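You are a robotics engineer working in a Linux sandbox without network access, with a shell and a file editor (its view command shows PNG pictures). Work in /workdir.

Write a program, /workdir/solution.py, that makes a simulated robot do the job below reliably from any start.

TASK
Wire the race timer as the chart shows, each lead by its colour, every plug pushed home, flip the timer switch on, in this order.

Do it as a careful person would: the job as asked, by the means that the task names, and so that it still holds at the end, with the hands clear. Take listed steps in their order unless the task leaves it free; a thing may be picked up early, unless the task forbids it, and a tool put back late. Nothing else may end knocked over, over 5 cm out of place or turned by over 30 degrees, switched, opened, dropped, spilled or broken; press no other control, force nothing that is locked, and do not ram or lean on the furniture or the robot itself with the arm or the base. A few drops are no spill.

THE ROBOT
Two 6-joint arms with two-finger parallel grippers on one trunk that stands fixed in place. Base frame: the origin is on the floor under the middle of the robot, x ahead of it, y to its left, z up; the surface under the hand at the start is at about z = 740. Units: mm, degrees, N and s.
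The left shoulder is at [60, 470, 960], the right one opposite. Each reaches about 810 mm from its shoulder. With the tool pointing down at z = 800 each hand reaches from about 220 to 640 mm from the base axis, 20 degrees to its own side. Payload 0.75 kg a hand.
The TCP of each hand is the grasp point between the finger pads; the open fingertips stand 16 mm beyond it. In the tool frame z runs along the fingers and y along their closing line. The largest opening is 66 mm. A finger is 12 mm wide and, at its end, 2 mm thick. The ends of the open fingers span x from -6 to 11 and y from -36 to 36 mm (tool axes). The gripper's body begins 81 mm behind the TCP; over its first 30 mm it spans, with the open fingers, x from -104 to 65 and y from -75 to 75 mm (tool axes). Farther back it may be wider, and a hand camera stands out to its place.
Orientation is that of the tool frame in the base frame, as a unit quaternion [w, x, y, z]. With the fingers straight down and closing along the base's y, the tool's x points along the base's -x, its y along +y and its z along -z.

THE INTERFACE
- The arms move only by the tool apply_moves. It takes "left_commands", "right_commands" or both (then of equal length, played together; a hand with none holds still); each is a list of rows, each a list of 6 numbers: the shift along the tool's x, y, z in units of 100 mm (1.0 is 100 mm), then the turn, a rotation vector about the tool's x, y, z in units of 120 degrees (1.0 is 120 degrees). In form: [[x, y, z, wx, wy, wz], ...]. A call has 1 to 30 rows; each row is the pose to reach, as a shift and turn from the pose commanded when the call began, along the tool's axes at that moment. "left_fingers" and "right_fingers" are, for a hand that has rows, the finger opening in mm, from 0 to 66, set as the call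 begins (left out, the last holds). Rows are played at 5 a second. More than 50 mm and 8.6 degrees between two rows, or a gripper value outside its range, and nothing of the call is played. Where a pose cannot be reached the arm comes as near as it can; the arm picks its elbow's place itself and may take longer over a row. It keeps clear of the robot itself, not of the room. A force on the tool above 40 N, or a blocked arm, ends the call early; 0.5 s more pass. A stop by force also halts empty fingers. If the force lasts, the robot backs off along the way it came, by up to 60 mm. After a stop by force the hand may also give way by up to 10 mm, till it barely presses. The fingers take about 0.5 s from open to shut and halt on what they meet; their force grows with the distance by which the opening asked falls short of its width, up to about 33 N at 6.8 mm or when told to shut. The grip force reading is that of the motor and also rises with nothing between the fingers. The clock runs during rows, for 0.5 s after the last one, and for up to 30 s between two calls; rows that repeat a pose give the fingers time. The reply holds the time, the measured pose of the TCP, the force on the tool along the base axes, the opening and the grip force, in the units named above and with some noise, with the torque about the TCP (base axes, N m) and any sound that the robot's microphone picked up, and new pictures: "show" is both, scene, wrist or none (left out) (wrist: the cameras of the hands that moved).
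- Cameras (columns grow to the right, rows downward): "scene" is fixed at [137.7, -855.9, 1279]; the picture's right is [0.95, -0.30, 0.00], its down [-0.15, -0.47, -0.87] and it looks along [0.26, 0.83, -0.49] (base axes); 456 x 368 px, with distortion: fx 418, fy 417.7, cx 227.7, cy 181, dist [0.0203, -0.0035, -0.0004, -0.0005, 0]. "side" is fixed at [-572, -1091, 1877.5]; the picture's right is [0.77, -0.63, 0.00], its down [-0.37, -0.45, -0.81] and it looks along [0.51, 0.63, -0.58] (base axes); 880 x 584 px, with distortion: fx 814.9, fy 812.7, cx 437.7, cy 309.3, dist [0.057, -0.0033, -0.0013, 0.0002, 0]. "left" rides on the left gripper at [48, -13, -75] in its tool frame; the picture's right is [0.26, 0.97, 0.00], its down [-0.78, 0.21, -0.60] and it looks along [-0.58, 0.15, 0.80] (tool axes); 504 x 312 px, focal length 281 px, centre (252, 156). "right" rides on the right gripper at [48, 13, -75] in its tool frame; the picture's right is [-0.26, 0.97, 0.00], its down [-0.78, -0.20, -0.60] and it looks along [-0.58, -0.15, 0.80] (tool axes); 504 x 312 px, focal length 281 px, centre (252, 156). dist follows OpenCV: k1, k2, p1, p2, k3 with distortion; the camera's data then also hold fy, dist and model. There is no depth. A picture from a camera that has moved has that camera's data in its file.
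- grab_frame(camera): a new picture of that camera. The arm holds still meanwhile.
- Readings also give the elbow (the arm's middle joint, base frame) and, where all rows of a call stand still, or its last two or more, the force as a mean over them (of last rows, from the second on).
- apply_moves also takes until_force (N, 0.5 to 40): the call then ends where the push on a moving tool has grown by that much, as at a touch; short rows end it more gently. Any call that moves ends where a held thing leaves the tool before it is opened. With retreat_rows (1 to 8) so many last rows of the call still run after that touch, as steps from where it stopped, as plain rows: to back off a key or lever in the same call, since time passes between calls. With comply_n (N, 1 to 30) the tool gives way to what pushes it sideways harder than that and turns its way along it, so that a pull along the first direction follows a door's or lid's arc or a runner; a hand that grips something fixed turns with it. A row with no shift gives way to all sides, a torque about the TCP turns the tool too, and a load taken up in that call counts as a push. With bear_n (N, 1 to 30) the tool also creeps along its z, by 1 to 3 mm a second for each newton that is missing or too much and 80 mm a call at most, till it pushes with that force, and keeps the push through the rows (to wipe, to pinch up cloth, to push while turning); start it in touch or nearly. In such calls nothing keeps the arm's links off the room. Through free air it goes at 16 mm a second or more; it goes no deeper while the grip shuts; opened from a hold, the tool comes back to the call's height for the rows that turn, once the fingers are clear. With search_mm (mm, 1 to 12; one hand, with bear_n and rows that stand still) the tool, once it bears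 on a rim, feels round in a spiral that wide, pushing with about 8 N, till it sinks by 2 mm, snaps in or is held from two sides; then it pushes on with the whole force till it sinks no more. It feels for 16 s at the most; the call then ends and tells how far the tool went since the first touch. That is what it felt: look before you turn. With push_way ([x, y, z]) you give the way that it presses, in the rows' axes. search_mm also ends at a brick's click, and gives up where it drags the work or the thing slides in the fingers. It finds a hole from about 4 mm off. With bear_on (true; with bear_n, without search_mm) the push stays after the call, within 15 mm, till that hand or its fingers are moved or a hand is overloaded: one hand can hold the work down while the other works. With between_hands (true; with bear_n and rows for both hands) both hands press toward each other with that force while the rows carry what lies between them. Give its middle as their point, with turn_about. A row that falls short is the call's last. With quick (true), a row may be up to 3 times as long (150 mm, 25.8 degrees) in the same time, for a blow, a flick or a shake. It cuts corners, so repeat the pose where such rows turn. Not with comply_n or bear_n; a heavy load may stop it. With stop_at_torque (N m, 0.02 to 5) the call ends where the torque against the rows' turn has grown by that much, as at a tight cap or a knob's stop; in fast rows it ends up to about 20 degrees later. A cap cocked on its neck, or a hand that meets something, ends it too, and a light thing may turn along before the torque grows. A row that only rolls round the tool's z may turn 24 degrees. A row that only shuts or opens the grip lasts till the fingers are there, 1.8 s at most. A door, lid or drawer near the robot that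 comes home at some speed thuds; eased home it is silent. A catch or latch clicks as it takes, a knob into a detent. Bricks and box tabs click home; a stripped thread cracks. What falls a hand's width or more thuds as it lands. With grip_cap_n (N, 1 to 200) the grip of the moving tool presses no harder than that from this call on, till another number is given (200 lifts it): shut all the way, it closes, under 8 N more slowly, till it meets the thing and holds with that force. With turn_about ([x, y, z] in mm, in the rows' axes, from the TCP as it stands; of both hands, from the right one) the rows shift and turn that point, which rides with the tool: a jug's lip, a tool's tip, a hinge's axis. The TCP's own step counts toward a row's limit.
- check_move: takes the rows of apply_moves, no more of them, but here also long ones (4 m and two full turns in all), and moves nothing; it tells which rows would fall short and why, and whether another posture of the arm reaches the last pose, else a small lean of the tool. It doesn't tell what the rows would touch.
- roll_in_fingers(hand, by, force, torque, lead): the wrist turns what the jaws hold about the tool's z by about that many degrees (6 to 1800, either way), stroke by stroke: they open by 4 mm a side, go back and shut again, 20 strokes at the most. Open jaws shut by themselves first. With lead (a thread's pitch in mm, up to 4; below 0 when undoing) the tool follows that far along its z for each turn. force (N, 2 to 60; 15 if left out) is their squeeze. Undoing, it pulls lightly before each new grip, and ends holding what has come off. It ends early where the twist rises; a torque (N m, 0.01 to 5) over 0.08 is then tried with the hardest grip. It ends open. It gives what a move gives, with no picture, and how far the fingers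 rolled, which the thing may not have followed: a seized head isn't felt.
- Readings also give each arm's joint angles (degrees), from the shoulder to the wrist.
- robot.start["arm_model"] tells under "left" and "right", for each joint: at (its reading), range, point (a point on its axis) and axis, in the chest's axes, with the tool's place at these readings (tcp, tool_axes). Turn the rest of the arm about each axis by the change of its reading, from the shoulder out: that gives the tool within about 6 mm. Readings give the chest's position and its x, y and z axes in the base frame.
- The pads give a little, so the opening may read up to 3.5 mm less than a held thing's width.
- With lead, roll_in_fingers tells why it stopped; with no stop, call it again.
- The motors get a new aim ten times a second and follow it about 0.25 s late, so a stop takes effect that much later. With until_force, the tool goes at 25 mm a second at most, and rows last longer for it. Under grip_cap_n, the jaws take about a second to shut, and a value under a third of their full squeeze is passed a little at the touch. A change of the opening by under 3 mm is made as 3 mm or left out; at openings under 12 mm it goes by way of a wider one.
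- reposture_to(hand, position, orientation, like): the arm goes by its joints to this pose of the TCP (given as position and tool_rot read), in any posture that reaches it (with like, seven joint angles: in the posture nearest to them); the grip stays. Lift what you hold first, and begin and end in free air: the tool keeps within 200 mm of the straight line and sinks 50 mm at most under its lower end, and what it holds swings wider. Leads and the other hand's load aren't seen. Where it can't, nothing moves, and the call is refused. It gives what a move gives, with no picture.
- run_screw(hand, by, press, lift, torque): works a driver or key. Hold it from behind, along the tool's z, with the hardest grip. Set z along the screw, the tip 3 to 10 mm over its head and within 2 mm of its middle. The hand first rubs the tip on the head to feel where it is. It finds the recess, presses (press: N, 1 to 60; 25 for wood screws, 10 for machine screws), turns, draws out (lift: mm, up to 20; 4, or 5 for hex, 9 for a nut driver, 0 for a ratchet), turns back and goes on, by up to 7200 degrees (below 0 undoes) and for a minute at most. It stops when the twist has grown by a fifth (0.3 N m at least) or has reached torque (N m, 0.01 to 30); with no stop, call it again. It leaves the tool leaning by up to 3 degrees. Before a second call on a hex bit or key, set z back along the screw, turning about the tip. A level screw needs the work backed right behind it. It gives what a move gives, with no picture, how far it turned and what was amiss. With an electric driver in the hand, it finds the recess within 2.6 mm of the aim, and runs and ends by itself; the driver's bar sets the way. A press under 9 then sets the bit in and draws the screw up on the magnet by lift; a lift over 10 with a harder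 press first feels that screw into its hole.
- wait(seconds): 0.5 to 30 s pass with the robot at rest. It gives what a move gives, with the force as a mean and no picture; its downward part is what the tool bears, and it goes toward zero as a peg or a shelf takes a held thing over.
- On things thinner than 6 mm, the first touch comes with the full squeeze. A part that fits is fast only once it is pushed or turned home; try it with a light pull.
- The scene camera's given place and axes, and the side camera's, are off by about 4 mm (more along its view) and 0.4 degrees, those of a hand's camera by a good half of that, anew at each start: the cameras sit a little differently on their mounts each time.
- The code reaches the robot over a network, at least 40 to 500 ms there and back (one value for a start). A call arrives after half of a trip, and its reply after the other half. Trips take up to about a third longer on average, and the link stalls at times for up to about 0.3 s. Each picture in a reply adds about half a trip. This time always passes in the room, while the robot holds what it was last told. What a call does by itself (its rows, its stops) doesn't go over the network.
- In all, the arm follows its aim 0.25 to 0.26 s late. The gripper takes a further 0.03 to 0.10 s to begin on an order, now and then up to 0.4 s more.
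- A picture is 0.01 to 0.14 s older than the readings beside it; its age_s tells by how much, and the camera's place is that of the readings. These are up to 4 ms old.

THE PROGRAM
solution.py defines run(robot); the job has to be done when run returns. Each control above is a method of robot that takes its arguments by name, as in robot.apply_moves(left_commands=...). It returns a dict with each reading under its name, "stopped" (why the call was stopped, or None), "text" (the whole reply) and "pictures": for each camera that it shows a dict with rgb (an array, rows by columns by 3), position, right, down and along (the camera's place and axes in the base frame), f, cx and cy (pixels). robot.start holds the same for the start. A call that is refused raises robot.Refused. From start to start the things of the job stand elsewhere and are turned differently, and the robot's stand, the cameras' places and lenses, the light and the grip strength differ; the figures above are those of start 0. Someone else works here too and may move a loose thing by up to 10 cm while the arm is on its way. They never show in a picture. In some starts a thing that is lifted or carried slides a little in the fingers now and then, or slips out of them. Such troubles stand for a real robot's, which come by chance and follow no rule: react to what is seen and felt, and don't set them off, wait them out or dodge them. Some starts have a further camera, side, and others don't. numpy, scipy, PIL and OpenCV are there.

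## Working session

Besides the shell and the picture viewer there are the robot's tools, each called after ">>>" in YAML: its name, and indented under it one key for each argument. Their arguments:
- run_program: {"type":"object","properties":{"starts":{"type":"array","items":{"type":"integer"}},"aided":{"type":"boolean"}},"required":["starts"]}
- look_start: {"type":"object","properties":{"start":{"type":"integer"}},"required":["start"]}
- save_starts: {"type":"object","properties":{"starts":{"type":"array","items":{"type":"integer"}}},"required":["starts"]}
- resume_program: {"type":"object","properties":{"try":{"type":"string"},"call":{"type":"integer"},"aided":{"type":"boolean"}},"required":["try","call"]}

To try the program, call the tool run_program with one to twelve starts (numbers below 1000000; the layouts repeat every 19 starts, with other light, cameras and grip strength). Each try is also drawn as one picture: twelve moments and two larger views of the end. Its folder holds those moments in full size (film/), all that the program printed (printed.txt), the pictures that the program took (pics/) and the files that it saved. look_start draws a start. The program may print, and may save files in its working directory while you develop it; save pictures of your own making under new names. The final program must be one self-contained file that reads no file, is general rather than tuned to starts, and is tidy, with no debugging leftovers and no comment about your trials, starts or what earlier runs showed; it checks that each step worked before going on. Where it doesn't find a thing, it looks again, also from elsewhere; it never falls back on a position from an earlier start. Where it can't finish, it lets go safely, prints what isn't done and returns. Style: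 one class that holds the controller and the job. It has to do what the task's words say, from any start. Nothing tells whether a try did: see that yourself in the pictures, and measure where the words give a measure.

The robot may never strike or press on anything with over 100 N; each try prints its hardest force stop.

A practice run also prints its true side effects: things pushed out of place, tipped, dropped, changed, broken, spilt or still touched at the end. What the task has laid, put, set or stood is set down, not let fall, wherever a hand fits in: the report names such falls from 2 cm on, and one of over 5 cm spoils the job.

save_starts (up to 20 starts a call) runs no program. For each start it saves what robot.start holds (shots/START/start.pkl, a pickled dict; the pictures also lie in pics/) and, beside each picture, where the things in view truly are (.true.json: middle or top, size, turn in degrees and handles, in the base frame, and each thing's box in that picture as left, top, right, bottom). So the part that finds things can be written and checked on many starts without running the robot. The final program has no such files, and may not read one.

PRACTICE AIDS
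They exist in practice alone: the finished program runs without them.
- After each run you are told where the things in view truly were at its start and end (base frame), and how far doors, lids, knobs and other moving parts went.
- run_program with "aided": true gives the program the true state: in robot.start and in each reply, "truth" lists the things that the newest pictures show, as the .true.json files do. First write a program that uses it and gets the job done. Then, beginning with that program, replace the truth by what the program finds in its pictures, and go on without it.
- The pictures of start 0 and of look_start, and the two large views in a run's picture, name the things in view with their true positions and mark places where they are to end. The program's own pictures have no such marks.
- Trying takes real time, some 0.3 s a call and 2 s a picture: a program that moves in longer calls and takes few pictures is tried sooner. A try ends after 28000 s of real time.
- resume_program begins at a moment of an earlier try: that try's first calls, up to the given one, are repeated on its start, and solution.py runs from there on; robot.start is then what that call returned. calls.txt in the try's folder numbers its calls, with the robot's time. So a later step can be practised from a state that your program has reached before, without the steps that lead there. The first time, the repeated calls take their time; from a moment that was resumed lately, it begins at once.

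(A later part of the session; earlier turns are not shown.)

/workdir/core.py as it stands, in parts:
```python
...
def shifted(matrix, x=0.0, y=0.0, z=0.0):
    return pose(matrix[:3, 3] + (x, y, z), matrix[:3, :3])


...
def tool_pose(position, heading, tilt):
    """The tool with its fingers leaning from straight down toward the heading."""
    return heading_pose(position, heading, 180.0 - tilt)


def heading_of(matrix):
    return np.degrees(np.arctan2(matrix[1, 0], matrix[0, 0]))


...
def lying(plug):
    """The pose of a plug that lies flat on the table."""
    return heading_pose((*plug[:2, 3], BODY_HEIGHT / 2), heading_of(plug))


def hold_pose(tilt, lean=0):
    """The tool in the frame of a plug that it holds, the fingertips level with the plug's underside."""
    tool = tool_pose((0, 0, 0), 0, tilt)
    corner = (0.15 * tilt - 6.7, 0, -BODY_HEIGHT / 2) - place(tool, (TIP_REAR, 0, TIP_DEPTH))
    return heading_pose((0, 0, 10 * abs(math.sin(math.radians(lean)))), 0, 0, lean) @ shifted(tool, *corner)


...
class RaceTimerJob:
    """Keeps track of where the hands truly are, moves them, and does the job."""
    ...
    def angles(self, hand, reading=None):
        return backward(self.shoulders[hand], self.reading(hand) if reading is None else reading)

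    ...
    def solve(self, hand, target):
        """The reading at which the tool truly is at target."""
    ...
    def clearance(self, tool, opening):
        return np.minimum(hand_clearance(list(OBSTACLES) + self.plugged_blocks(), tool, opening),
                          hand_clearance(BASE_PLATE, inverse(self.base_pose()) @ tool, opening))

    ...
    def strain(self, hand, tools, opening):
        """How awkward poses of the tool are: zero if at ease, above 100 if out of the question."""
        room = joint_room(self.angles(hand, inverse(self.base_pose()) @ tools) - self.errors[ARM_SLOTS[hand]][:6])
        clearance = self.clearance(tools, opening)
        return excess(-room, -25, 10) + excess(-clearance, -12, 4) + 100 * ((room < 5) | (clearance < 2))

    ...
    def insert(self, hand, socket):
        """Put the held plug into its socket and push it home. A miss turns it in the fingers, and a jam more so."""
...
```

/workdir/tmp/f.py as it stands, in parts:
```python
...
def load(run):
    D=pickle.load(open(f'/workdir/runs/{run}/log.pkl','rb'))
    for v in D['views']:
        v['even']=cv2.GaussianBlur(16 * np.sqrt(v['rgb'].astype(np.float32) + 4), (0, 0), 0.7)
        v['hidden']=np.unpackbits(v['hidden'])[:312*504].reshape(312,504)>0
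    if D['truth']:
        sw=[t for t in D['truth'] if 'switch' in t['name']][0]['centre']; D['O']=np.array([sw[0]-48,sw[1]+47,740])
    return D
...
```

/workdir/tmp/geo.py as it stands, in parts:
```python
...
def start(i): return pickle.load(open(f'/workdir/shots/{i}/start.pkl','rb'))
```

```bash
cd /workdir; cat parts/g_job.py
```

```text
    # ------------------------------------------------------------ taking and putting down

    def correct_grip(self, tool, plug):
        """Note how a plug sits in the fingers; these centre it and set its heading."""
        step = offset(np.eye(4), inverse(tool @ self.grip) @ plug)
        self.grip = self.grip @ nudge(np.eye(4), step * (1, 0, 1, 0, 1, 0))

    def measure_grip(self, view):
        """Find how the plug sits in the fingers. Gives whether it was seen there."""
        bare = dict(view, hidden=np.zeros_like(view["hidden"]))
        plug, fitting = measure_plug(bare, self.held, view["tool"] @ self.grip, HELD_SPREADS)
        view["held"] = (plug, fitting)
        if fitting > 0.45:
            self.correct_grip(view["tool"], plug)
        return fitting > 0.45

    def locate(self, hand, plug):
        """Look at a plug from close by, and give its pose."""
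        stations = [lying(plug["pose"]) @ tool_pose((-back, 0, 85), 0, tilt)
                    for back, tilt in ((27, 0), (45, 10), (10, -10), (65, 20), (-10, -20))]
        self.travel(hand, [min(stations, key=lambda tool: round(self.strain(hand, tool, 66) / 3))], 100, fingers=66)
        view, _, plugs = self.look(hand)
        near = [seen["pose"] for seen in plugs if same_plug(seen, plug) and seen["colour"] == plug["colour"]
                and abs(wrap(heading_of(seen["pose"]) - heading_of(plug["pose"]))) < 40]
        found, fitting = measure_plug(view, plug["colour"], lying((near + [plug["pose"]])[0]), CLOSE_SPREADS)
        view["held"] = (found, fitting)
        if not near and fitting < 0.8:
            raise RuntimeError("the %s plug is not where it was seen" % plug["colour"])
        return lying(found)

    def pick(self, move):
        """Take a plug off the table by the sides of its body."""
        hand, colour, hold = move["hand"], move["plug"]["colour"], hold_pose(move["tilt"], move["lean"])
        width = PLUGS[colour][0]
        self.use(hand)
        plug = self.locate(hand, move["plug"])
        self.run_up(hand, shifted(plug @ hold, z=20), -UP, 40, fingers=width + 16)
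        view = self.view(hand, 3)
        closer, fitting = measure_plug(view, colour, plug, CLOSE_SPREADS)
        view["held"] = (closer, fitting)
        if fitting < 0.45:
            raise RuntimeError("the %s plug is not under the fingers" % colour)
        plug, gap = lying(closer), 16 if move["plug"]["crowding"] < 0.5 else 11
        self.run_up(hand, shifted(plug @ hold, z=-3), -UP, 40, fingers=width + gap, free=False)
        self.relax(hand)
        rise = (self.tool(hand) - plug @ hold)[2, 3]
        if rise > 7:
            raise RuntimeError("the fingers came down on something at the %s plug" % colour)
        self.grip = inverse(hold_pose(move["tilt"]))
        self.correct_grip(self.tool(hand), shifted(plug, z=min(0, rise)))
        self.rise = rise
        if not self.set_fingers(hand, 0) or abs(self.opening(hand) - width) > 3:
            self.set_fingers(hand, 0)
        if width > BODY_HEIGHT and abs(self.opening(hand) - (BODY_HEIGHT - 1.2)) < 1.5:
            self.tip_over(hand, colour)
            raise RuntimeError("the %s plug stood on its narrow side" % colour)
        if abs(self.opening(hand) - (width - 1.2)) > 1.8:
            raise RuntimeError("the fingers shut to %.1f mm on the %s plug" % (self.opening(hand), colour))
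        self.held, self.refuge = colour, spot_of(plug)
        self.shift(hand, (CARRY_HEIGHT - BODY_HEIGHT / 2) * UP)
        if not self.measure_grip(self.view(hand)):
            raise RuntimeError("the %s plug does not sit well in the fingers" % colour)

    def sits_well(self, socket):
        """Whether the fingers hold enough of the plug, and leave room for it to go home."""
        x, _, z = place(inverse(self.grip), (TIP_REAR, 0, TIP_DEPTH))
        return x > -12 and z < -1 and hand_clearance(OBSTACLES, home_pose(socket) @ inverse(self.grip), 13) > 1

    def tip_over(self, hand, colour):
        """Lay a plug that is held by its wide sides down on one of these: on the other one the next time."""
        start, options = way_out(spot_of(self.held_plug(hand))), []
        for x, swing, roll in itertools.product((start[0], -150), (0, -30, 30), (-42, 42)):
            plug = heading_pose((x, start[1], 13), start[2] + swing, 0, roll)
            cost = self.strain(hand, plug @ inverse(self.grip), 22) + self.clutter(colour, plug[None, :2, 3]) / 2
            options.append((cost + abs(swing) / 40 + abs(x - start[0]) / 60 + 4 * (roll * self.tipping > 0), roll, plug))
        _, self.tipping, plug = min(options, key=lambda option: option[0])
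        self.shift(hand, 25 * UP)
        self.carry(hand, [shifted(plug, z=22)])
        self.run_up(hand, plug @ inverse(self.grip), -UP, 22, free=False)
        self.relax(hand)
        self.set_fingers(hand, BODY_HEIGHT + 8)
        self.shift(hand, -35 * np.sign(self.tipping) * lying(plug)[:3, 1] + 6 * UP, 8)
        self.shift(hand, 60 * UP, 15)

    def carry(self, hand, plugs):
        """Take the held plug through poses."""
        tools = [plug @ inverse(self.grip) for plug in plugs]
        self.travel(hand, tools, min(tool[2, 3] for tool in tools), 22)

    def held_plug(self, hand):
        return self.tool(hand) @ self.grip

    def disturb(self, cord):
        """Note that the held lead comes to lie so. It, and any lead that it touches, has to be looked at again."""
        self.cords[self.held], self.moved_at[self.held] = cord, self.reply["clock"]
        for colour, other in self.cords.items():
            if distance_from(resample(other, 60), cord).min() < 20:
                self.forget(colour)

    def hoist(self, hand, cord):
        """Peel the held lead off the table until it hangs free."""
        start, shares = way_out(spot_of(self.held_plug(hand))), np.array([0.5, 0.25, 0, -0.25])
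        points = np.c_[start[:2] + np.outer(shares, cord[-1] - start[:2]), np.full(4, hoist_height(self.held))]
        top, _ = self.aloft(hand, self.grip, points, start[2], 6 * (0.5 - shares))
        self.carry(hand, [spot_pose(start, CARRY_HEIGHT + 30), top])

    def lay(self, hand, lane):
        """Let the hanging lead come to rest over the far end of a lane, then let it down along that."""
        plugs, _ = self.laying(hand, self.grip, self.held, lane)
        self.refuge = lane
        self.layings[self.held] += 1
        self.carry(hand, plugs[:1])
        self.take(hand, self.robot.wait(seconds=2.0))
        self.carry(hand, plugs[1:])

    def put_down(self, hand, spot):
        self.carry(hand, [spot_pose(spot, CARRY_HEIGHT - 15)])
        self.run_up(hand, shifted(spot_pose(spot) @ inverse(self.grip), z=-2), -UP, 35, free=False)
        self.relax(hand)
        colour, self.held = self.held, None
        self.set_fingers(hand, PLUGS[colour][0] + 13)
        self.shift(hand, 60 * UP, 15)

    # ------------------------------------------------------------ plugging in

    def tip(self, hand):
        return place(self.held_plug(hand), tip_of(self.held))

    def bring_tip(self, hand, tip, free):
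        self.run_up(hand, plug_at(self.held, tip) @ inverse(self.grip), INWARD, 22, free=free)

    def sight_socket(self, hand, socket):
        """Measure the held plug and its socket in one picture. Gives whether each of them was seen."""
        view = self.view(hand, 1)
        return self.measure_grip(view), socket in (self.take_bearings(view) or ())

    def line_up(self, hand, socket):
        """Bring the plug to rest a little way before its socket."""
        before, misses = socket_place(socket) - 16 * INWARD, 0
        for _ in range(4):
            self.bring_tip(hand, before, True)
            plug_seen, socket_seen = self.sight_socket(hand, socket)
            misses = 0 if plug_seen else misses + 1
            if misses == 2 or self.opening(hand) < 8 or not self.sits_well(socket):
                raise RuntimeError("the %s plug has slipped in the fingers" % self.held)
            if plug_seen and socket_seen and np.linalg.norm(self.tip(hand) - before) < 4:
                return

    def feel_face(self, hand, socket):
        """Touch the box below the socket, as one camera does not tell well how far off it is.

        Gives where the tip is believed to be when it is truly at the socket's mouth.
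        """
        hole = socket_place(socket)
        for depth in (6, 12):
            self.bring_tip(hand, hole + (depth, 0, -5 - HOLES[self.held][1]), False)
            felt, sight = self.tip(hand)[0], hole - (self.tool(hand) @ self.mounts[hand])[:3, 3]
            if felt < depth - 2.5:
                self.felt = felt
                self.shift(hand, -12 * INWARD)
                return hole + felt * sight / sight[0]
        raise RuntimeError("the plug did not touch the box below the %s socket" % socket)

    def push(self, hand, mouth):
        """Push the plug on with a growing force. Gives whether its pin went in, and whether it snapped home.

        The joints' friction takes up much of a steady push, so the plug is rocked about its tip meanwhile.
        """
        point, lift = place(self.grip, tip_of(self.held)), 0.0
        self.pushed = []
        for force in PUSH_FORCES:
            plug = plug_at(self.held, mouth + (self.tip(hand)[0] - mouth[0]) * INWARD)
            level = self.neutral_aim(hand, self.solve(hand, plug @ inverse(self.grip)))
            pivot = pose(place(level, point))
            rocked = [pivot @ pose(axes=turn(self.in_base(vector))) @ inverse(pivot) @ level for vector in ROCKING]
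            moved = self.play(hand, [self.loaded(hand, aim, point, (force, 0, lift)) for aim in rocked])
            depth, sunk = self.tip(hand)[0] - mouth[0], mouth[2] - self.held_plug(hand)[2, 3]
            snapped, entered = "snap" in self.reply["text"], depth > 3.2
            slipping = abs(sunk) > 5 or depth > PLUGS[self.held][1] + 3
            self.pushed.append((force, self.tip(hand)[0] - mouth[0], snapped, sunk, self.reply[hand + "_force"]))
            if snapped or slipping or not moved or (force > PUSH_FORCES[0] and not entered):
                break
            lift += sunk
        self.relax(hand)
        return entered, snapped

    def release_at(self, hand, socket):
        colour, self.held = self.held, None
        self.set_fingers(hand, PLUGS[colour][0] + 12)
        self.shift(hand, (-15, 0, 45))
        self.filled.add(socket)

    def back_off(self, hand):
        """Draw the plug back from its socket, unless that holds it fast. Gives whether it came."""
        start = self.tip(hand)[0]
        self.shift(hand, -14 * INWARD, 6)
        if self.tip(hand)[0] > start - 5:
            self.relax(hand)
            return False
        self.shift(hand, -14 * INWARD)
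        return True

    def insert(self, hand, socket):
        """Put the held plug into its socket and push it home. A miss turns it in the fingers, and a jam more so."""
        colour = self.held
        for _ in range(2):
            self.line_up(hand, socket)
            aimed = self.feel_face(hand, socket) + np.r_[0, AIMS[self.misses[socket] % len(AIMS)]]
            self.line_up(hand, socket)
            self.bring_tip(hand, aimed + (3, 0.6 * SIDE[hand], 0), False)
            point, aim = place(self.grip, tip_of(colour)), self.holding_aim(hand, INWARD)
            self.play(hand, [self.loaded(hand, aim, point, force * INWARD) for force in (3, 6, 8, 8)])
            entered, snapped = self.push(hand, aimed)
            if snapped or not self.back_off(hand):
                self.release_at(hand, socket)
                if snapped:
                    self.gaps[socket] = 0.0
                else:
                    self.secure(socket)
                return
            self.misses[socket] += 1
            if entered:
                break
        raise RuntimeError("the %s plug did not go home in the %s socket" % (colour, socket))

    def advance(self, move):
        """Make one move with a lead."""
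        hand, lane, socket = move["hand"], move["lane"], move["socket"]
        cord = next(cord for plug, cord in self.loose_ends(move["plug"]["colour"]) if plug is move["plug"])
        self.pick(move)
        if socket and not self.sits_well(socket):
            raise RuntimeError("the %s plug sits too far forward or back in the fingers" % self.held)
        self.disturb(cord)
        if lane is not None:
            self.hoist(hand, cord)
            self.disturb(move["cord"])
            self.lay(hand, lane)
        if socket:
            self.disturb(drawn_cord(move["cord"], socket))
            self.carry(hand, spot_pose(plugging_path(self.refuge, socket), CARRY_HEIGHT))
            if len(self.empty_sockets(self.held)) == 2:
                self.refuge = retreat_spot(self.held)
            self.insert(hand, socket)
        else:
            self.put_down(hand, move.get("spot", lane))

    def let_go(self):
        """After a setback, put back what is held and bring the hand up."""
        hand = self.hand
        with contextlib.suppress(RuntimeError, self.robot.Refused):
            self.relax(hand)
            if self.held and self.opening(hand) > 8:
                self.carry(hand, [spot_pose(way_out(spot_of(self.held_plug(hand))), CARRY_HEIGHT)])
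                self.put_down(hand, way_out(self.refuge))
        self.held = None
        with contextlib.suppress(RuntimeError, self.robot.Refused):
            self.relax(hand)
            self.set_fingers(hand, np.clip(self.opening(hand), 28, 66))
            self.shift(hand, max(0, 90 - self.tool(hand)[2, 3]) * UP, 15)

    def attempt(self, step, *details):
        """Take a step of the job. Gives whether it went without a setback."""
        try:
            step(*details)
        except (RuntimeError, self.robot.Refused) as setback:
            print("Setback:", setback)
            self.let_go()
            return False
        return True

    def wire(self):
        """Make moves until every socket is filled, or nothing is left to try."""
        for _ in range(MOST_MOVES):
            if not self.waiting() or len(self.failures) >= MOST_FAILURES:
                return
            for colour in self.waiting():
                self.attempt(self.find, colour)
            move = self.next_move()
            if move is None:
                self.searched.clear()
                return
            if not self.attempt(self.advance, move):
                self.failures.append(move)
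            self.forget(move["plug"]["colour"])

    # ------------------------------------------------------------ checking, and the switch

    def easiest_push(self, socket):
        """The hand and the tilt that suit a socket best."""
        return min((cost + 2 * (hand != self.hand), hand, tilt) for hand in HANDS
                   for tilt, cost in zip(TILTS, self.pushes(hand, socket)))[1:]

    def standing_out(self, socket):
        """How far the plug of a socket is from home: infinite if the socket is empty."""
        colour, (hand, tilt) = SOCKETS[socket][1], self.easiest_push(socket)
        home = home_pose(socket)
        self.use(hand)
        for back, rise in ((25, 50), (10, 60), (45, 45)):
            self.travel(hand, [shifted(home @ hold_pose(min(tilt, 20)), x=-back, z=rise)], 95, fingers=50)
            view = self.view(hand, 3)
            self.take_bearings(view)
            plug, fitting = measure_plug(view, colour, shifted(home, x=-2), SEATED_SPREADS)
            view["held"] = (plug, fitting)
            if fitting > 0.55:
                return abs(home[0, 3] - plug[0, 3]) + body_half(colour)[1] * abs(plug[1, 0])
            if find_hole(view, view["pose"], socket, 2) is not None:
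                return np.inf
        return HOME

    def reseat(self, socket, gap):
        """Take hold of a plug that stands out of its socket, and push it home. Gives how far out it is then."""
        colour, (hand, tilt) = SOCKETS[socket][1], self.easiest_push(socket)
        tool = plug_at(colour, socket_place(socket) + (PLUGS[colour][1] - gap) * INWARD) @ hold_pose(tilt)
        self.run_up(hand, shifted(tool, z=25), -UP, 30, fingers=PLUGS[colour][0] + 13)
        self.run_up(hand, tool, -UP, 30, free=False)
        self.set_fingers(hand, 0)
        self.held, self.grip, there = colour, inverse(hold_pose(tilt)), self.opening(hand) > 8
        if there:
            self.push(hand, self.tip(hand) * (0, 1, 1))
        self.release_at(hand, socket)
        return self.standing_out(socket) if there else np.inf

    def secure(self, socket):
        """Look at a socket's plug and push it home if in doubt; if it is gone, the socket is empty again."""
        self.filled.add(socket)
        gap = self.standing_out(socket)
        for allowed in (SNUG, HOME):
            if allowed < gap < np.inf:
                gap = self.reseat(socket, gap)
        self.gaps[socket] = gap
        if gap == np.inf:
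            self.filled.remove(socket)
            self.forget(SOCKETS[socket][1])

    def inspect(self):
        for socket in sorted(SOCKETS, key=lambda name: -SIDE[self.hand] * SOCKETS[name][0]):
            self.attempt(self.secure, socket)

    def unwired(self):
        return [name for name in SOCKETS if self.gaps[name] > HOME]

    def look_at_switch(self, hand):
        for x, y, z, tilt in ((-60, 0, 125, 25), (-40, 15, 140, 30), (-90, -15, 130, 20)):
            self.travel(hand, [tool_pose((x, SWITCH_ON + y, z), 0, tilt)], 120, fingers=66)
            view = self.view(hand, 3)
            knob = find_knob(view) if self.take_bearings(view) is not None else None
            if knob is not None:
                return knob
        raise RuntimeError("the switch is not in sight")

    def switch_on(self):
        """Set the open fingers down round the switch's knob and slide it over with one of them."""
        options = []
        for hand, heading, tilt in itertools.product(HANDS, (0, 10, 20), (20, 28, 36, 44, 52)):
            tool = tool_pose((0, 0, 0), -SIDE[hand] * heading, tilt)
            tool[:3, 3] = (SWITCH_X - 2, SWITCH_ON, SWITCH_HEIGHT) - place(tool, (TIP_REAR, 0, TIP_DEPTH))
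            options.append((self.strain(hand, shifted(tool, y=15, z=25), 32) + heading / 15 + tilt / 30, hand, tool))
        _, hand, tool = min(options, key=lambda option: option[0])
        self.use(hand)
        knob = self.look_at_switch(hand)
        for most in (8, 12, 16, 16):
            if knob < SWITCH_ON + 2:
                break
            self.travel(hand, [shifted(tool, y=knob - SWITCH_ON, z=45)], 125)
            self.run_up(hand, shifted(tool, y=knob - SWITCH_ON, z=25), -UP, 25, fingers=32)
            self.run_up(hand, shifted(tool, y=knob - SWITCH_ON), -UP, 25, free=False)
            self.shift(hand, (0, SWITCH_ON - knob - 10, 0), 5)
            aim = self.aims[hand]
            for force in range(2, most + 1, 2):
                self.play(hand, [self.loaded(hand, aim, (0, 0, 10), (0, -force, 0))] * 2)
                if self.tool(hand)[1, 3] < tool[1, 3] - 17:
                    break
            self.relax(hand)
            self.shift(hand, (0, 7, 0))
            self.shift(hand, 45 * UP)
            knob = self.look_at_switch(hand)
        self.switched = knob < SWITCH_ON + 2

    def do_job(self):
        if self.attempt(self.calibrate):
            for _ in range(3):
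                self.wire()
                self.inspect()
                if not self.unwired():
                    break
        for _ in range(3):
            if not self.unwired() and not self.switched:
                self.attempt(self.switch_on)
        self.attempt(self.park, self.hand)
        undone = ["plug home in the %s socket" % name for name in self.unwired()]
        undone += [] if self.switched else ["switch on"]
        print("Not done: " + ", ".join(undone) if undone else "All leads are plugged in and the timer is on.")
```

```bash
cd /workdir; cat parts/a_geo.py; cat parts/f_plan.py
```

```text
"""Wire the race timer as its chart shows, then switch it on.

Everything is planned in the frame of the row of boxes: the origin lies on the table, in the
plane of the sockets; x points into the sockets, y to the robot's left and z up.
Lengths are in mm and angles in degrees. A pose is a 4 x 4 matrix.
"""
import contextlib
import itertools
import math
import re

import cv2
import numpy as np
from scipy import ndimage
from scipy.spatial import KDTree
from scipy.spatial.transform import Rotation

HANDS = ("left", "right")
SIDE = {"left": 1.0, "right": -1.0}
TABLE_HEIGHT = 740.0

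# The boxes as (colour, middle y, width), their common height, depth and edge radius.
BOXES = (("yellow", 269.3, 60.0), ("black", 174.9, 70.0), ("white", 0.0, 210.0),
         ("grey", -174.3, 89.8), ("green", -293.3, 89.0))
BOX_FOOT, BOX_HEIGHT, BOX_DEPTH, BOX_RADIUS = 1.1, 69.7, 70.0, 4.0
SOCKET_HEIGHT = 40.0
# Each socket as (y, colour of the lead that the chart draws to it).
SOCKETS = {
    "gate box": (269.4, "yellow"), "battery": (174.9, "black"), "timer power": (80.0, "black"),
    "timer gate": (40.0, "yellow"), "timer lane 1": (0.0, "red"), "timer lane 2": (-40.0, "blue"),
    "timer screen": (-80.0, "grey"), "screen": (-174.5, "grey"),
    "finish lane 1": (-273.8, "red"), "finish lane 2": (-313.3, "blue"),
}
# The switch's knob: its x, the y at which it is on, and the height at which a fingertip passes the box's top.
SWITCH_X, SWITCH_ON, SWITCH_HEIGHT = 48.0, -62.0, 73.0
# Half width and half height of the hole that takes each lead's plug.
HOLES = {"yellow": (2.0, 2.0), "red": (2.0, 2.0), "blue": (2.0, 2.0),
         "black": (2.9, 2.9), "grey": (7.0, 2.7)}

# Outlines of the two fingers in the left hand's picture, by opening; the right is its mirror.
FINGER_OUTLINES = {
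    12: ([(0, 145), (50, 101), (122, 116), (241, 86), (243, 104), (178, 312), (0, 312)],
         [(276, 96), (268, 118), (277, 312), (504, 312), (504, 200), (417, 181)]),
    30: ([(0, 88), (50, 92), (92, 101), (216, 80), (215, 102), (130, 312), (0, 312)],
         [(300, 102), (290, 125), (310, 312), (504, 312), (504, 200), (470, 194)]),
    66: ([(0, 76), (50, 74), (100, 71), (163, 67), (162, 95), (30, 312), (0, 312)],
         [(346, 113), (334, 135), (375, 312), (504, 312), (504, 192), (470, 175)]),
}


# ---------------------------------------------------------------- poses

def turn(vector):
    """Rotation matrix (or matrices) of a rotation vector in degrees."""
    return Rotation.from_rotvec(vector, degrees=True).as_matrix()


def pose(position=(0, 0, 0), axes=np.eye(3)):
    matrix = np.zeros(np.broadcast_shapes(np.shape(position)[:-1], np.shape(axes)[:-2]) + (4, 4))
    matrix[..., :3, :3], matrix[..., :3, 3], matrix[..., 3, 3] = axes, position, 1
    return matrix


def inverse(matrix):
    return pose(-matrix[:3, :3].T @ matrix[:3, 3], matrix[:3, :3].T)


def place(matrix, points):
    return np.asarray(points, float) @ matrix[:3, :3].T + matrix[:3, 3]


def nudge(matrix, step):
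    """Shift a pose by step[:3] and turn it about its own origin by step[3:], in outer axes."""
    return pose(matrix[:3, 3] + step[:3], turn(step[3:6]) @ matrix[:3, :3])


def offset(start, end):
    """The step for which nudge(start, step) is end."""
    rotation = Rotation.from_matrix(end[:3, :3] @ start[:3, :3].T)
    return np.r_[end[:3, 3] - start[:3, 3], rotation.as_rotvec(degrees=True)]


def shifted(matrix, x=0.0, y=0.0, z=0.0):
    return pose(matrix[:3, 3] + (x, y, z), matrix[:3, :3])


def about(axis, angle):
    """Rotation matrix (or matrices) about x, y or z (0, 1 or 2)."""
    first, second = (axis + 1) % 3, (axis + 2) % 3
    matrix = np.zeros(np.shape(angle) + (3, 3))
    matrix[..., axis, axis] = 1
    matrix[..., first, first] = matrix[..., second, second] = np.cos(np.radians(angle))
    matrix[..., second, first] = np.sin(np.radians(angle))
    matrix[..., first, second] = -matrix[..., second, first]
    return matrix


def heading_pose(position, heading, pitch=0.0, roll=0.0):
    """A pose whose x points along the heading, dipping by the pitch."""
    return pose(position, about(2, heading) @ about(1, pitch) @ about(0, roll))


def tool_pose(position, heading, tilt):
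    """The tool with its fingers leaning from straight down toward the heading."""
    return heading_pose(position, heading, 180.0 - tilt)


def heading_of(matrix):
    return np.degrees(np.arctan2(matrix[1, 0], matrix[0, 0]))


def unit(vector):
    return np.asarray(vector, float) / max(np.linalg.norm(vector), 1e-9)


def wrap(angle):
    return (angle + 180.0) % 360.0 - 180.0


def lever(axes, arms):
    """Steps (as columns) of a pose for one degree about each axis, at the given arms from them."""
    return np.vstack([np.radians(np.cross(axes, arms).T), np.transpose(axes)])


# ---------------------------------------------------------------- the arm and the hand

# The joints here are: swivel, lean of the upper arm, bend of the elbow, and the wrist's roll, bend and roll.
UPPER_ARM, FOREARM, WRIST_TO_TOOL = 305.9, 300.0, 200.0
JOINT_RANGES = np.array([(-120, 120), (-60, 81), (8, 160), (-120, 120), (8, 126), (-175, 175)], float)
# The joints' stiffness in N m a degree, and how many degrees their friction lets them trail.
JOINT_STIFFNESS = np.array([1.18, 4.8, 4.9, 1.0, 2.3, 0.5])
JOINT_LAG = np.array([0.25, 0.5, 0.6, 0.4, 0.4, 0.4])
# The rear and front corner of a fingertip in the tool's x, and its place in the tool's z.
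TIP_REAR, TIP_FRONT, TIP_DEPTH = 8.2, -1.5, 16.0
# What the hand must keep clear of, as (low, high): the boxes, the switch, the track and the chart.
OBSTACLES = np.array([((0, -340, -50), (70, 301, 70)), ((40, -72, 0), (56, -38, 84)),
                      ((66, -390, -50), (170, 385, 132)), ((170, -330, -50), (400, 330, 450))], float)
# The robot's own base plate, in the base frame.
BASE_PLATE = np.array([((-400, -700, 600), (186, 700, 834))], float)


def forward(shoulder, angles):
    """The tool's pose in the base frame, and a point on and the axis of each joint."""
    swivel = about(2, angles[0])
    upper = swivel @ about(1, angles[1])
    fore = upper @ about(1, angles[2])
    rolled = fore @ about(2, angles[3])
    axes = rolled @ about(1, angles[4]) @ about(2, angles[5])
    elbow = shoulder + UPPER_ARM * upper[:, 2]
    wrist = elbow + FOREARM * fore[:, 2]
    return (pose(wrist + WRIST_TO_TOOL * axes[:, 2], axes),
            np.array([shoulder, shoulder, elbow, wrist, wrist, wrist]),
            np.array([swivel[:, 2], upper[:, 1], fore[:, 1], fore[:, 2], rolled[:, 1], axes[:, 2]]))


def backward(shoulder, tool):
    """The joint angles for tool poses in the base frame; out of reach, the arm is stretched toward them."""
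    x, y, z = np.moveaxis(tool[..., :3, 3] - WRIST_TO_TOOL * tool[..., :3, 2] - shoulder, -1, 0)
    cosine = (x * x + y * y + z * z - UPPER_ARM ** 2 - FOREARM ** 2) / (2 * UPPER_ARM * FOREARM)
    bend = np.arccos(np.clip(cosine, -1, 1))
    lean = np.arctan2(np.hypot(x, y), z) - np.arctan2(FOREARM * np.sin(bend), UPPER_ARM + FOREARM * np.cos(bend))
    swivel = np.arctan2(y, x)
    wrist = about(1, -np.degrees(lean + bend)) @ about(2, -np.degrees(swivel)) @ tool[..., :3, :3]
    x, y, z = np.moveaxis(wrist[..., 2], -1, 0)
    return np.degrees(np.stack([swivel, lean, bend, np.arctan2(y, x), np.arctan2(np.hypot(x, y), z),
                                np.arctan2(wrist[..., 2, 1], -wrist[..., 2, 0])], -1))


def joint_room(angles):
    """How far the joints stay from the ends of their ranges; the upper arm's degrees count double."""
    room = np.minimum(angles - JOINT_RANGES[:, 0], JOINT_RANGES[:, 1] - angles)
    return (room * (1, 2, 1, 1, 1, 1)).min(-1)


def joint_loads(tool, points, axes):
    """Rough torque of the arm's own weight on each joint, in N m."""
    middles = np.array([(points[1] + points[2]) / 2, (points[2] + points[4]) / 2, place(tool, (3, 0, -120))])
    weights = np.array([8.0, 8.0, 9.0]) * (np.arange(6)[:, None] <= (1, 2, 5))
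    moments = weights @ middles - weights.sum(1, keepdims=True) * points
    return (moments[:, 0] * axes[:, 1] - moments[:, 1] * axes[:, 0]) / 1000.0


def lag_band(shoulder, angles):
    """The least and most that the joints' aims lead them by; the upper arm trails more when it lifts."""
    least = -JOINT_LAG
    least[1] = min(least[1], 0.19 * (3 - joint_loads(*forward(shoulder, angles))[1]))
    return least, JOINT_LAG


def hand_points(opening):
    """Points on the hand's surface, in the tool frame."""
    sections = ((TIP_DEPTH, TIP_FRONT, TIP_REAR, 2), (0, -4.5, 11, 9), (-25, -9, 16, 14),
                (-50, -14, 20, 18), (-81, -20, 20, 25))
    points = [(x, opening / 2 + thickness, z) for z, *ends, thickness in sections for x in ends]
    points += [(x, y, -81) for x in (-20, 20) for y in (0, 55, 75)]
    points += [(65, 0, -75), (65, 28, -75), (45, 28, -70), (-104, 0, -81), (-104, 35, -81), (-60, 35, -81)]
    return np.vstack([points, np.multiply(points, (1, -1, 1))])


def hand_clearance(blocks, tool, opening):
    """The least distance from the hand to any block, for one or many poses; below zero inside one."""
    points = np.float32(tool[..., :3, :3] @ hand_points(opening).T + tool[..., :3, 3:])
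    gaps = (np.maximum(low - points, points - high) for low, high in np.float32(blocks)[..., None])
    return np.min([(np.linalg.norm(np.maximum(gap, 0), axis=-2) + np.minimum(gap.max(-2), 0)).min(-1)
                   for gap in gaps], 0)

    # ------------------------------------------------------------ looking for plugs

    def look(self, hand):
        """Note the loose plugs that a hand's camera shows. Gives the view, its map of the table and these plugs."""
        view = self.view(hand, 12)
        self.take_bearings(view)
        table = table_map(view, list(OBSTACLES) + self.plugged_blocks())
        plugs = find_plugs(view, table) if table else []
        known = list(plugs)
        for old in self.loose:
            again = [plug for plug in plugs if plug["colour"] == old["colour"] and unmoved(plug["pose"], old["pose"])]
            if again or not table or not wholly_seen(table, old["pose"]):
                known.append(old)
            elif old["quality"] >= SURE:
                self.searched.discard(old["colour"])
        self.loose = []
        for plug in sorted(known, key=lambda plug: -plug["quality"]):
            if not any(same_plug(plug, other) for other in self.loose):
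                self.loose.append(plug)
        return view, table, plugs

    def look_down(self, hand, x, y, height):
        """Look at a place from as steeply as the arm can. Gives the map of the table."""
        stations = [tool_pose((x - back, y, height), 0, tilt) for back, tilt in ((70, -20), (130, 0), (200, 15))]
        self.use(hand)
        self.travel(hand, [min(stations, key=lambda tool: self.strain(hand, tool, 66) > 100)], 140, fingers=66)
        return self.look(hand)[1]

    def look_at(self, point):
        x, y = np.clip(point + (30, 0), (-200, -520), (200 if abs(point[1]) > 400 else -95, 520))
        middle = place(inverse(self.base_pose()), (x, y, 0))[1]
        return self.look_down(self.hand if SIDE[self.hand] * middle > -30 else HANDS[int(middle < 0)], x, y, 165)

    def survey(self, hand):
        for y in TABLE_STATIONS:
            self.look_down(hand, -120, SIDE[hand] * y, 205)

    def forget(self, colour):
        self.loose = [plug for plug in self.loose if plug["colour"] != colour]
        self.searched.discard(colour)

    def failures_at(self, plug):
        return [move for move in self.failures if move["plug"]["colour"] == plug["colour"] and same_plug(move["plug"], plug)]

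    def join_ends(self, colour):
        """Settle which sightings are a lead's ends, and how its cord lies. An end that is not seen has no quality."""
        fixed = [{"colour": colour, "pose": home_pose(name), "quality": 2.0, "socket": name}
                 for name in self.filled if SOCKETS[name][1] == colour]
        sightings = fixed + [plug for plug in self.loose if plug["colour"] == colour
                             and plug["quality"] > 0.5 + 0.13 * min(2, len(self.failures_at(plug)))]
        if not sightings:
            self.ends.pop(colour, None)
            return
        first = spot_of(sightings[0]["pose"])
        guess = np.r_[first[:2] - LENGTHS[colour] * toward(first[2]), first[2] + 180]
        if colour in self.cords:
            near, far = sorted(end_spots(self.cords[colour]), key=lambda spot: np.linalg.norm((spot - first)[:2]))
            guess = far if np.linalg.norm((near - first)[:2]) < 60 else guess
        unseen = {"colour": colour, "pose": spot_pose(guess), "quality": 0}
        options = [(sightings[0]["quality"] + (0 if fixed else 0.5), (sightings[0], unseen))]
        for pair in itertools.combinations(sightings, 2):
            one, other = (spot_of(end["pose"]) for end in pair)
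            if np.linalg.norm((one - other)[:2]) < LENGTHS[colour] + 30:
                bends = winding(curved_cord(one, other, LENGTHS[colour]))
                options.append((pair[0]["quality"] + pair[1]["quality"] - bends / 800, pair))
        self.ends[colour] = max(options, key=lambda option: option[0])[1]
        self.cords[colour] = curved_cord(*(spot_of(end["pose"]) for end in self.ends[colour]), LENGTHS[colour])

    def doubtful_places(self, colour):
        """Where to look for a lead's plugs: where they are thought to be, and round about if one is not seen."""
        if colour not in self.ends:
            return list(self.cords[colour][[0, -1]] if colour in self.cords else []) + list(SEARCH_PLACES)
        ends = self.ends[colour]
        places = [end["pose"][:2, 3] for end in ends if end["quality"] < SURE]
        if ends[1]["quality"] == 0:
            within = np.linalg.norm(SEARCH_PLACES - ends[0]["pose"][:2, 3], axis=1) < LENGTHS[colour] + 80
            places += sorted(SEARCH_PLACES[within], key=lambda spot: np.linalg.norm(spot - places[-1]))[:7]
        return places

    def find(self, colour):
        """Look until a lead's plugs are seen well, or no place is left to look at."""
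        looked = []
        self.join_ends(colour)
        while colour not in self.searched and len(looked) < 16:
            places = [spot for spot in self.doubtful_places(colour) if all(np.linalg.norm(spot - done) > 40 for done in looked)]
            if not places:
                break
            looked.append(places[0])
            self.look_at(places[0])
            self.join_ends(colour)
        self.searched.add(colour)

    def lies_on(self, upper, lower):
        """Whether one lead lies across another: it was moved later, or the picture shows it on top."""
        points = resample(self.cords[upper], 60)
        gaps = distance_from(resample(self.cords[lower], 60), points)
        if upper == lower or gaps.min() > 14:
            return False
        if self.moved_at[upper] != self.moved_at[lower]:
            return self.moved_at[upper] > self.moved_at[lower]
        if frozenset((upper, lower)) not in self.cut:
            table = self.look_at(points[gaps < gaps.min() + 5].mean(0))
            self.cut[frozenset((upper, lower))] = [
                colour for colour in (upper, lower) if table and colour in VIVID
                and (distance_from(points[gaps < 30], breaks_in(table, colour)) < 25).any()]
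        cut = self.cut[frozenset((upper, lower))]
        return upper not in cut and (lower in cut or lower not in VIVID)

    # ------------------------------------------------------------ planning

    def empty_sockets(self, colour):
        """The empty sockets of a lead, in the order in which they are to be filled."""
        return sorted((name for name in SOCKETS if SOCKETS[name][1] == colour and name not in self.filled),
                      key=lambda name: name != APPROACHES[colour][0])

    def waiting(self):
        return [colour for colour in APPROACHES if self.empty_sockets(colour)]

    def loose_ends(self, colour):
        """The plugs of a lead that are seen lying on the table, each with the cord from it on."""
        return [(plug, cord) for plug, cord in zip(self.ends[colour], (self.cords[colour], self.cords[colour][::-1]))
                if plug["quality"] > 0 and "socket" not in plug]

    def beneath(self, colour):
        return [other for other in self.waiting() if other in self.ends and self.lies_on(colour, other)]

    def strain(self, hand, tools, opening):
        """How awkward poses of the tool are: zero if at ease, above 100 if out of the question."""
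        room = joint_room(self.angles(hand, inverse(self.base_pose()) @ tools) - self.errors[ARM_SLOTS[hand]][:6])
        clearance = self.clearance(tools, opening)
        return excess(-room, -25, 10) + excess(-clearance, -12, 4) + 100 * ((room < 5) | (clearance < 2))

    def holding(self, hand, spots, height=BODY_HEIGHT / 2):
        """For each tilt, the strain of holding a plug at spots."""
        return self.strain(hand, spot_pose(spots, height)[..., None, :, :] @ HOLDS, 30)

    def pushes(self, hand, socket):
        """For each tilt, the cost of pushing a plug into a socket with a hand."""
        plug = plug_at(SOCKETS[socket][1], socket_place(socket) + 5 * INWARD)
        return self.strain(hand, plug @ HOLDS, 13) + ((TILTS - 20) / 14) ** 2

    def takes(self, spots, socket):
        """The cost of taking a plug from spots into a socket, with the hand and tilt that suit best."""
        return np.min([(self.holding(hand, spots) + self.pushes(hand, socket)).min(-1) for hand in HANDS], 0)

    def aloft(self, hand, grip, points, heading, penalties=0):
        """The handiest pose of a held plug at one of the points, and its cost; the higher, the freer it may turn."""
        bends = points - np.r_[OVERHANG * toward(heading), 0]
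        plugs = heading_pose(bends[:, None], heading + SWINGS[:, 0], -SWINGS[:, 1]) @ pose((OVERHANG, 0, 0))
        costs = (self.strain(hand, plugs @ inverse(grip), 13) + np.reshape(penalties, (-1, 1))
                 + ((SWINGS / (0.15, 0.12)) ** 2).sum(1) / points[:, 2:] ** 2)
        return plugs[np.unravel_index(costs.argmin(), costs.shape)], costs.min()

    def laying(self, hand, grip, colour, lane):
        """The poses through which a plug comes down on a lane, and their cost."""
        plugs, costs = zip(*[self.aloft(hand, grip, point[None], lane[2]) for point in laying_arc(colour, lane)])
        return list(plugs) + [spot_pose(lane, CARRY_HEIGHT)], np.mean(costs) + 100 * (max(costs) > 100)

    def clutter(self, colour, cords, staying=(), unparking=0):
        """The cost of loops and other leads near the points of cords; those that are not staying can be moved."""
        cost = np.zeros(cords.shape[:-2])
        for other in APPROACHES.keys() - {colour}:
            if other in self.waiting() and other in self.cords:
                gaps = distance_from(resample(self.cords[other], 60), cords).min(-1)
                removal = 25 if other in staying else 4 + unparking * bool(self.layings[other])
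                cost += 2 * ramp(gaps, 65, NEAR) + removal * ramp(gaps, NEAR + 6, NEAR - 4)
            if len(self.empty_sockets(other)) < 2:
                cost += 6 * ramp(loop_depth(other, cords).max(-1), -40, 10)
        return cost

    def gripping_cost(self, hand, plug):
        """For each tilt, the cost of taking a plug where it lies, and the best lean for that."""
        holds = np.array([[hold_pose(tilt, lean) for lean in LEANS] for tilt in TILTS])
        costs = self.strain(hand, lying(plug["pose"]) @ holds, 30) + 0.12 * abs(LEANS)
        cost = costs.min(1) + self.clutter(plug["colour"], plug["pose"][None, :2, 3]) / 4 + min(plug["crowding"], 3)
        for failed in self.failures_at(plug):
            cost += 2 + (failed["hand"] == hand) * (0.5 + (TILTS == failed["tilt"]))
        return cost + 3 * ramp(plug["quality"], SURE, 0.6), LEANS[costs.argmin(1)]

    def best_moves(self, plug, hand, costs, **details):
        """A list with the move at the tilt that costs least, if any is feasible."""
        grips, leans = self.gripping_cost(hand, plug)
        tilt = np.argmin(grips + costs)
        move = {"plug": plug, "hand": hand, "tilt": TILTS[tilt], "lean": leans[tilt], "cost": (grips + costs)[tilt]}
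        return [{"lane": None, "socket": None, **move, **details}] * bool(move["cost"] < 100)

    def plugging_cost(self, hand, spot, socket):
        """For each tilt, the cost of carrying a plug from a spot to a socket and pushing it in."""
        return self.holding(hand, plugging_path(spot, socket)[1:], CARRY_HEIGHT).max(0) + self.pushes(hand, socket)

    def laying_moves(self, colour, hand, lanes, costs, socket=None):
        """The best moves that hoist a lead and lay it on one of the lanes; with a socket, the plug goes on into it."""
        shoulder, moves = place(self.base_pose(), self.shoulders[hand])[:2], []
        starts = lanes[:, :2] - 0.8 * LENGTHS[colour] * toward(lanes[:, 2])
        stretch = excess(np.linalg.norm(starts - shoulder, axis=1), 500, 40)
        handy = np.argsort(costs + stretch + excess(np.linalg.norm(lanes[:, :2] - shoulder, axis=1), 620, 40))[:200]
        costs = costs[handy, None] + self.holding(hand, lanes[handy], CARRY_HEIGHT if socket else BODY_HEIGHT / 2)
        for index in np.argsort(costs.min(1) + stretch[handy])[:5]:
            lane, tilt = lanes[handy[index]], costs[index].argmin()
            cost = costs[index] + self.laying(hand, inverse(HOLDS[tilt]), colour, lane)[1]
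            cost += self.plugging_cost(hand, lane, socket) if socket else 4 + abs(TILTS - 15) / 20
            for plug, _ in self.loose_ends(colour):
                moves += self.best_moves(plug, hand, cost, lane=lane, socket=socket,
                                         cord=straight_cord(lane, LENGTHS[colour]))
        return moves

    def wiring_moves(self, colour):
        """The moves that take a plug into the lead's next socket, or lay the lead ready for that."""
        socket, first, moves = self.empty_sockets(colour)[0], len(self.empty_sockets(colour)) == 2, []
        for (plug, cord), hand in itertools.product(self.loose_ends(colour), HANDS):
            cost = self.plugging_cost(hand, spot_of(plug["pose"]), socket)
            cost += first * unreadiness(colour, cord) / (1 + self.layings[colour])
            moves += self.best_moves(plug, hand, cost, socket=socket, cord=cord)
        if not first:
            return moves or self.handing_moves(colour, socket)
        lanes, cords = all_lanes(colour)
        ready = unreadiness(colour, cords) < 12
        lanes, cords, hand = lanes[ready], cords[ready], APPROACHES[colour][1]
        costs = unreadiness(colour, cords) + 0.7 * self.clutter(colour, cords, self.beneath(colour)) + self.layings[colour]
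        moves += self.laying_moves(colour, hand, lanes, costs + 1, socket)
        costs += self.takes(lanes, socket) + self.clutter(colour, cords[:, :2]) / 2
        return moves + self.laying_moves(colour, hand, lanes, costs)

    def handing_moves(self, colour, socket):
        """The moves that put a lead's second plug where the hand that can push it in reaches it."""
        anchor, moves = self.cords[colour][0], []
        spots = np.array([(x, y, bearing(np.array([x, y]) - anchor)) for x in (-195, -170, -145)
                          for y in SOCKETS[socket][0] + np.arange(-160, 161, 20)])
        costs = self.takes(spots, socket) + self.clutter(colour, spots[:, None, :2])
        costs += excess(abs(np.linalg.norm(spots[:, :2] - anchor, axis=1) / LENGTHS[colour] - 0.75), 0.1, 0.05)
        for (plug, cord), hand in itertools.product(self.loose_ends(colour), HANDS):
            totals = costs[:, None] + self.holding(hand, spots)
            best = totals.min(1).argmin()
            moves += self.best_moves(plug, hand, totals[best], spot=spots[best], cord=cord)
        return moves

    def parking_moves(self, colour, rooms):
        """The moves that lay a lead clear of the room that others need, now or before its turn comes."""
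        (lanes, cords), (socket, hand) = all_lanes(colour), APPROACHES[colour][:2]
        costs = self.clutter(colour, cords, [*rooms, *self.beneath(colour)], 7) + excess(-table_room(cords).min(1), -70, 18)
        for other in rooms.keys() - {colour}:
            costs += 30 * ramp(distance_from(rooms[other], cords).min(1), NEAR + 22, NEAR + 2)
        for other in self.waiting()[:self.waiting().index(colour)]:
            _, side, x, least, most = APPROACHES[other]
            cord = straight_cord(np.array([x, (least + most) / 2, -90 * SIDE[side]]), LENGTHS[other])
            gaps = distance_from(room_needed(other, cord, self.empty_sockets(other)), cords).min(1)
            costs += 5 * ramp(gaps, NEAR + 15, NEAR - 10)
        handy = np.argsort(costs)[:1200]
        lanes, cords, costs = lanes[handy], cords[handy], costs[handy]
        regrip = np.minimum(self.holding(hand, lanes).min(1), 9 if rooms else 100)
        costs += np.minimum((unreadiness(colour, cords) + self.takes(lanes, socket)) / 2, 2.5 + regrip)
        return [move for hand in HANDS for move in self.laying_moves(colour, hand, lanes, costs)]

    def cleared(self, move, rooms, depth):
        """The move itself if no lead lies on its lead or in its way; else the move that clears one of them away."""
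        colour = move["plug"]["colour"]
        sockets = [] if rooms else self.empty_sockets(colour)
        rooms = {**rooms, colour: room_needed(colour, move["cord"], sockets)}
        others = [other for other in self.waiting() if other != colour and other in self.ends
                  and len(self.empty_sockets(other)) == 2 and self.layings[other] < MOST_LAYINGS]
        parking = cheapest(
            parking for other in others
            if (other not in rooms and distance_from(rooms[colour], self.cords[other]).min() < NEAR)
            or self.lies_on(other, colour) for parking in self.parking_moves(other, rooms))
        return self.cleared(parking, rooms, depth - 1) if parking and depth else move

    def next_move(self):
        """Go on with the next lead; one that lies beyond the reach of the hand for it is brought over first."""
        for colour in self.waiting():
            move = cheapest(self.wiring_moves(colour)) if colour in self.ends else None
            if move and move["cost"] < 40:
                return self.cleared(move, {}, 4)
            if colour in self.ends and len(self.empty_sockets(colour)) == 2 and self.layings[colour] < MOST_LAYINGS:
                move = cheapest(self.parking_moves(colour, {}))
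            if move:
                return self.cleared(move, {colour: move["cord"]}, 4)
        return None
```

```bash
cd /workdir; export OMP_NUM_THREADS=1 OPENBLAS_NUM_THREADS=1; cat > tmp/u1.py <<'E'
import sys,pickle; sys.path.insert(0,'/workdir')
from core import *
np.set_printoptions(precision=1,suppress=True,linewidth=200)
d=pickle.load(open('runs/029_start94/s2.pkl','rb'))
j=RaceTimerJob.__new__(RaceTimerJob); j.__dict__.update(d)
m=d['move']; plug=m['plug']; hand=m['hand']
print(d['ncall'], plug['pose'][:3,3], heading_of(plug['pose']))
for back,tilt in ((27, 0), (45, 10), (10, -10), (65, 20), (-10, -20)):
    t=lying(plug["pose"]) @ tool_pose((-back, 0, 85), 0, tilt)
    print(back,tilt,j.strain(hand,t,66), j.angles(hand,j.solve(hand,t)), j.clearance(t,66))
t=lying(plug['pose'])@hold_pose(m['tilt'],m['lean']); print(j.angles(hand,j.solve(hand,t)), j.strain(hand,t,30))
t=shifted(t,z=60); print(j.angles(hand,j.solve(hand,t)), j.strain(hand,t,30))
t=shifted(t,z=15); print(j.angles(hand,j.solve(hand,t)), j.strain(hand,t,30))
s=pickle.load(open('shots/18/start.pkl','rb')); print(s['arm_model']['left']['range'])
E
python tmp/u1.py; tail -5 runs/029_start94/calls.txt | cut -c1-400; grep -n "def hold_pose" -A8 parts/*.py; grep -n "def lying" -A8 parts/*.py; grep -c SHORT runs/02[0-9]*/trace.txt | grep -v ':0'
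```

```text
78 [-235.9  -35.     6.5] 111.1452749290316
27 0 107.56918885114992 [ -68.2   54.3   56.1   -1.7   69.6 -177.6] 27.04126
45 10 107.58972374749307 [ -68.2   68.7   28.9   -1.6   92.3 -177.5] 33.549232
10 -10 107.51670097076853 [ -68.1   44.9   74.3   -1.7   50.9 -177.5] 20.950943
65 20 110.71344083924251 [ -68.2   84.4    0.    -1.5  115.6 -177.5] 40.824394
-10 -20 107.39318325064198 [ -68.1   37.4   90.    -1.8   32.8 -177.4] 13.851288
[ -61.2   63.2   56.3  -19.2   72.  -162.3] 1.5264421314269034
[ -61.2   57.2   55.3  -18.6   78.6 -164.4] 2.0900688147993773
[ -61.2   56.    54.6  -18.5   80.4 -164.9] 2.2578076832206073
[[-175.0, 175.0], [-104.0, 70.0], [0.0, 0.0], [2.0, 178.0], [-175.0, 175.0], [-105.0, 126.0], [-175.0, 175.0]]
77 126.0 s grab_frame
78 126.2 s grab_frame
79 133.6 s apply_moves
80 133.7 s grab_frame
81 133.8 s grab_frame
parts/c_plug.py:33:def hold_pose(tilt, lean=0):
parts/c_plug.py-34-    """The tool in the frame of a plug that it holds, the fingertips level with the plug's underside."""
parts/c_plug.py-35-    tool = tool_pose((0, 0, 0), 0, tilt)
parts/c_plug.py-36-    corner = (0.15 * tilt - 6.7, 0, -BODY_HEIGHT / 2) - place(tool, (TIP_REAR, 0, TIP_DEPTH))
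parts/c_plug.py-37-    return heading_pose((0, 0, 10 * abs(math.sin(math.radians(lean)))), 0, 0, lean) @ shifted(tool, *corner)
parts/c_plug.py-38-
parts/c_plug.py-39-
parts/c_plug.py-40-def plug_at(colour, tip):
parts/c_plug.py-41-    """The pose of a plug that points into the boxes, by the place of its tip."""
parts/c_plug.py:28:def lying(plug):
parts/c_plug.py-29-    """The pose of a plug that lies flat on the table."""
parts/c_plug.py-30-    return heading_pose((*plug[:2, 3], BODY_HEIGHT / 2), heading_of(plug))
parts/c_plug.py-31-
parts/c_plug.py-32-
parts/c_plug.py-33-def hold_pose(tilt, lean=0):
parts/c_plug.py-34-    """The tool in the frame of a plug that it holds, the fingertips level with the plug's underside."""
parts/c_plug.py-35-    tool = tool_pose((0, 0, 0), 0, tilt)
parts/c_plug.py-36-    corner = (0.15 * tilt - 6.7, 0, -BODY_HEIGHT / 2) - place(tool, (TIP_REAR, 0, TIP_DEPTH))
runs/029_start94/trace.txt:1
```

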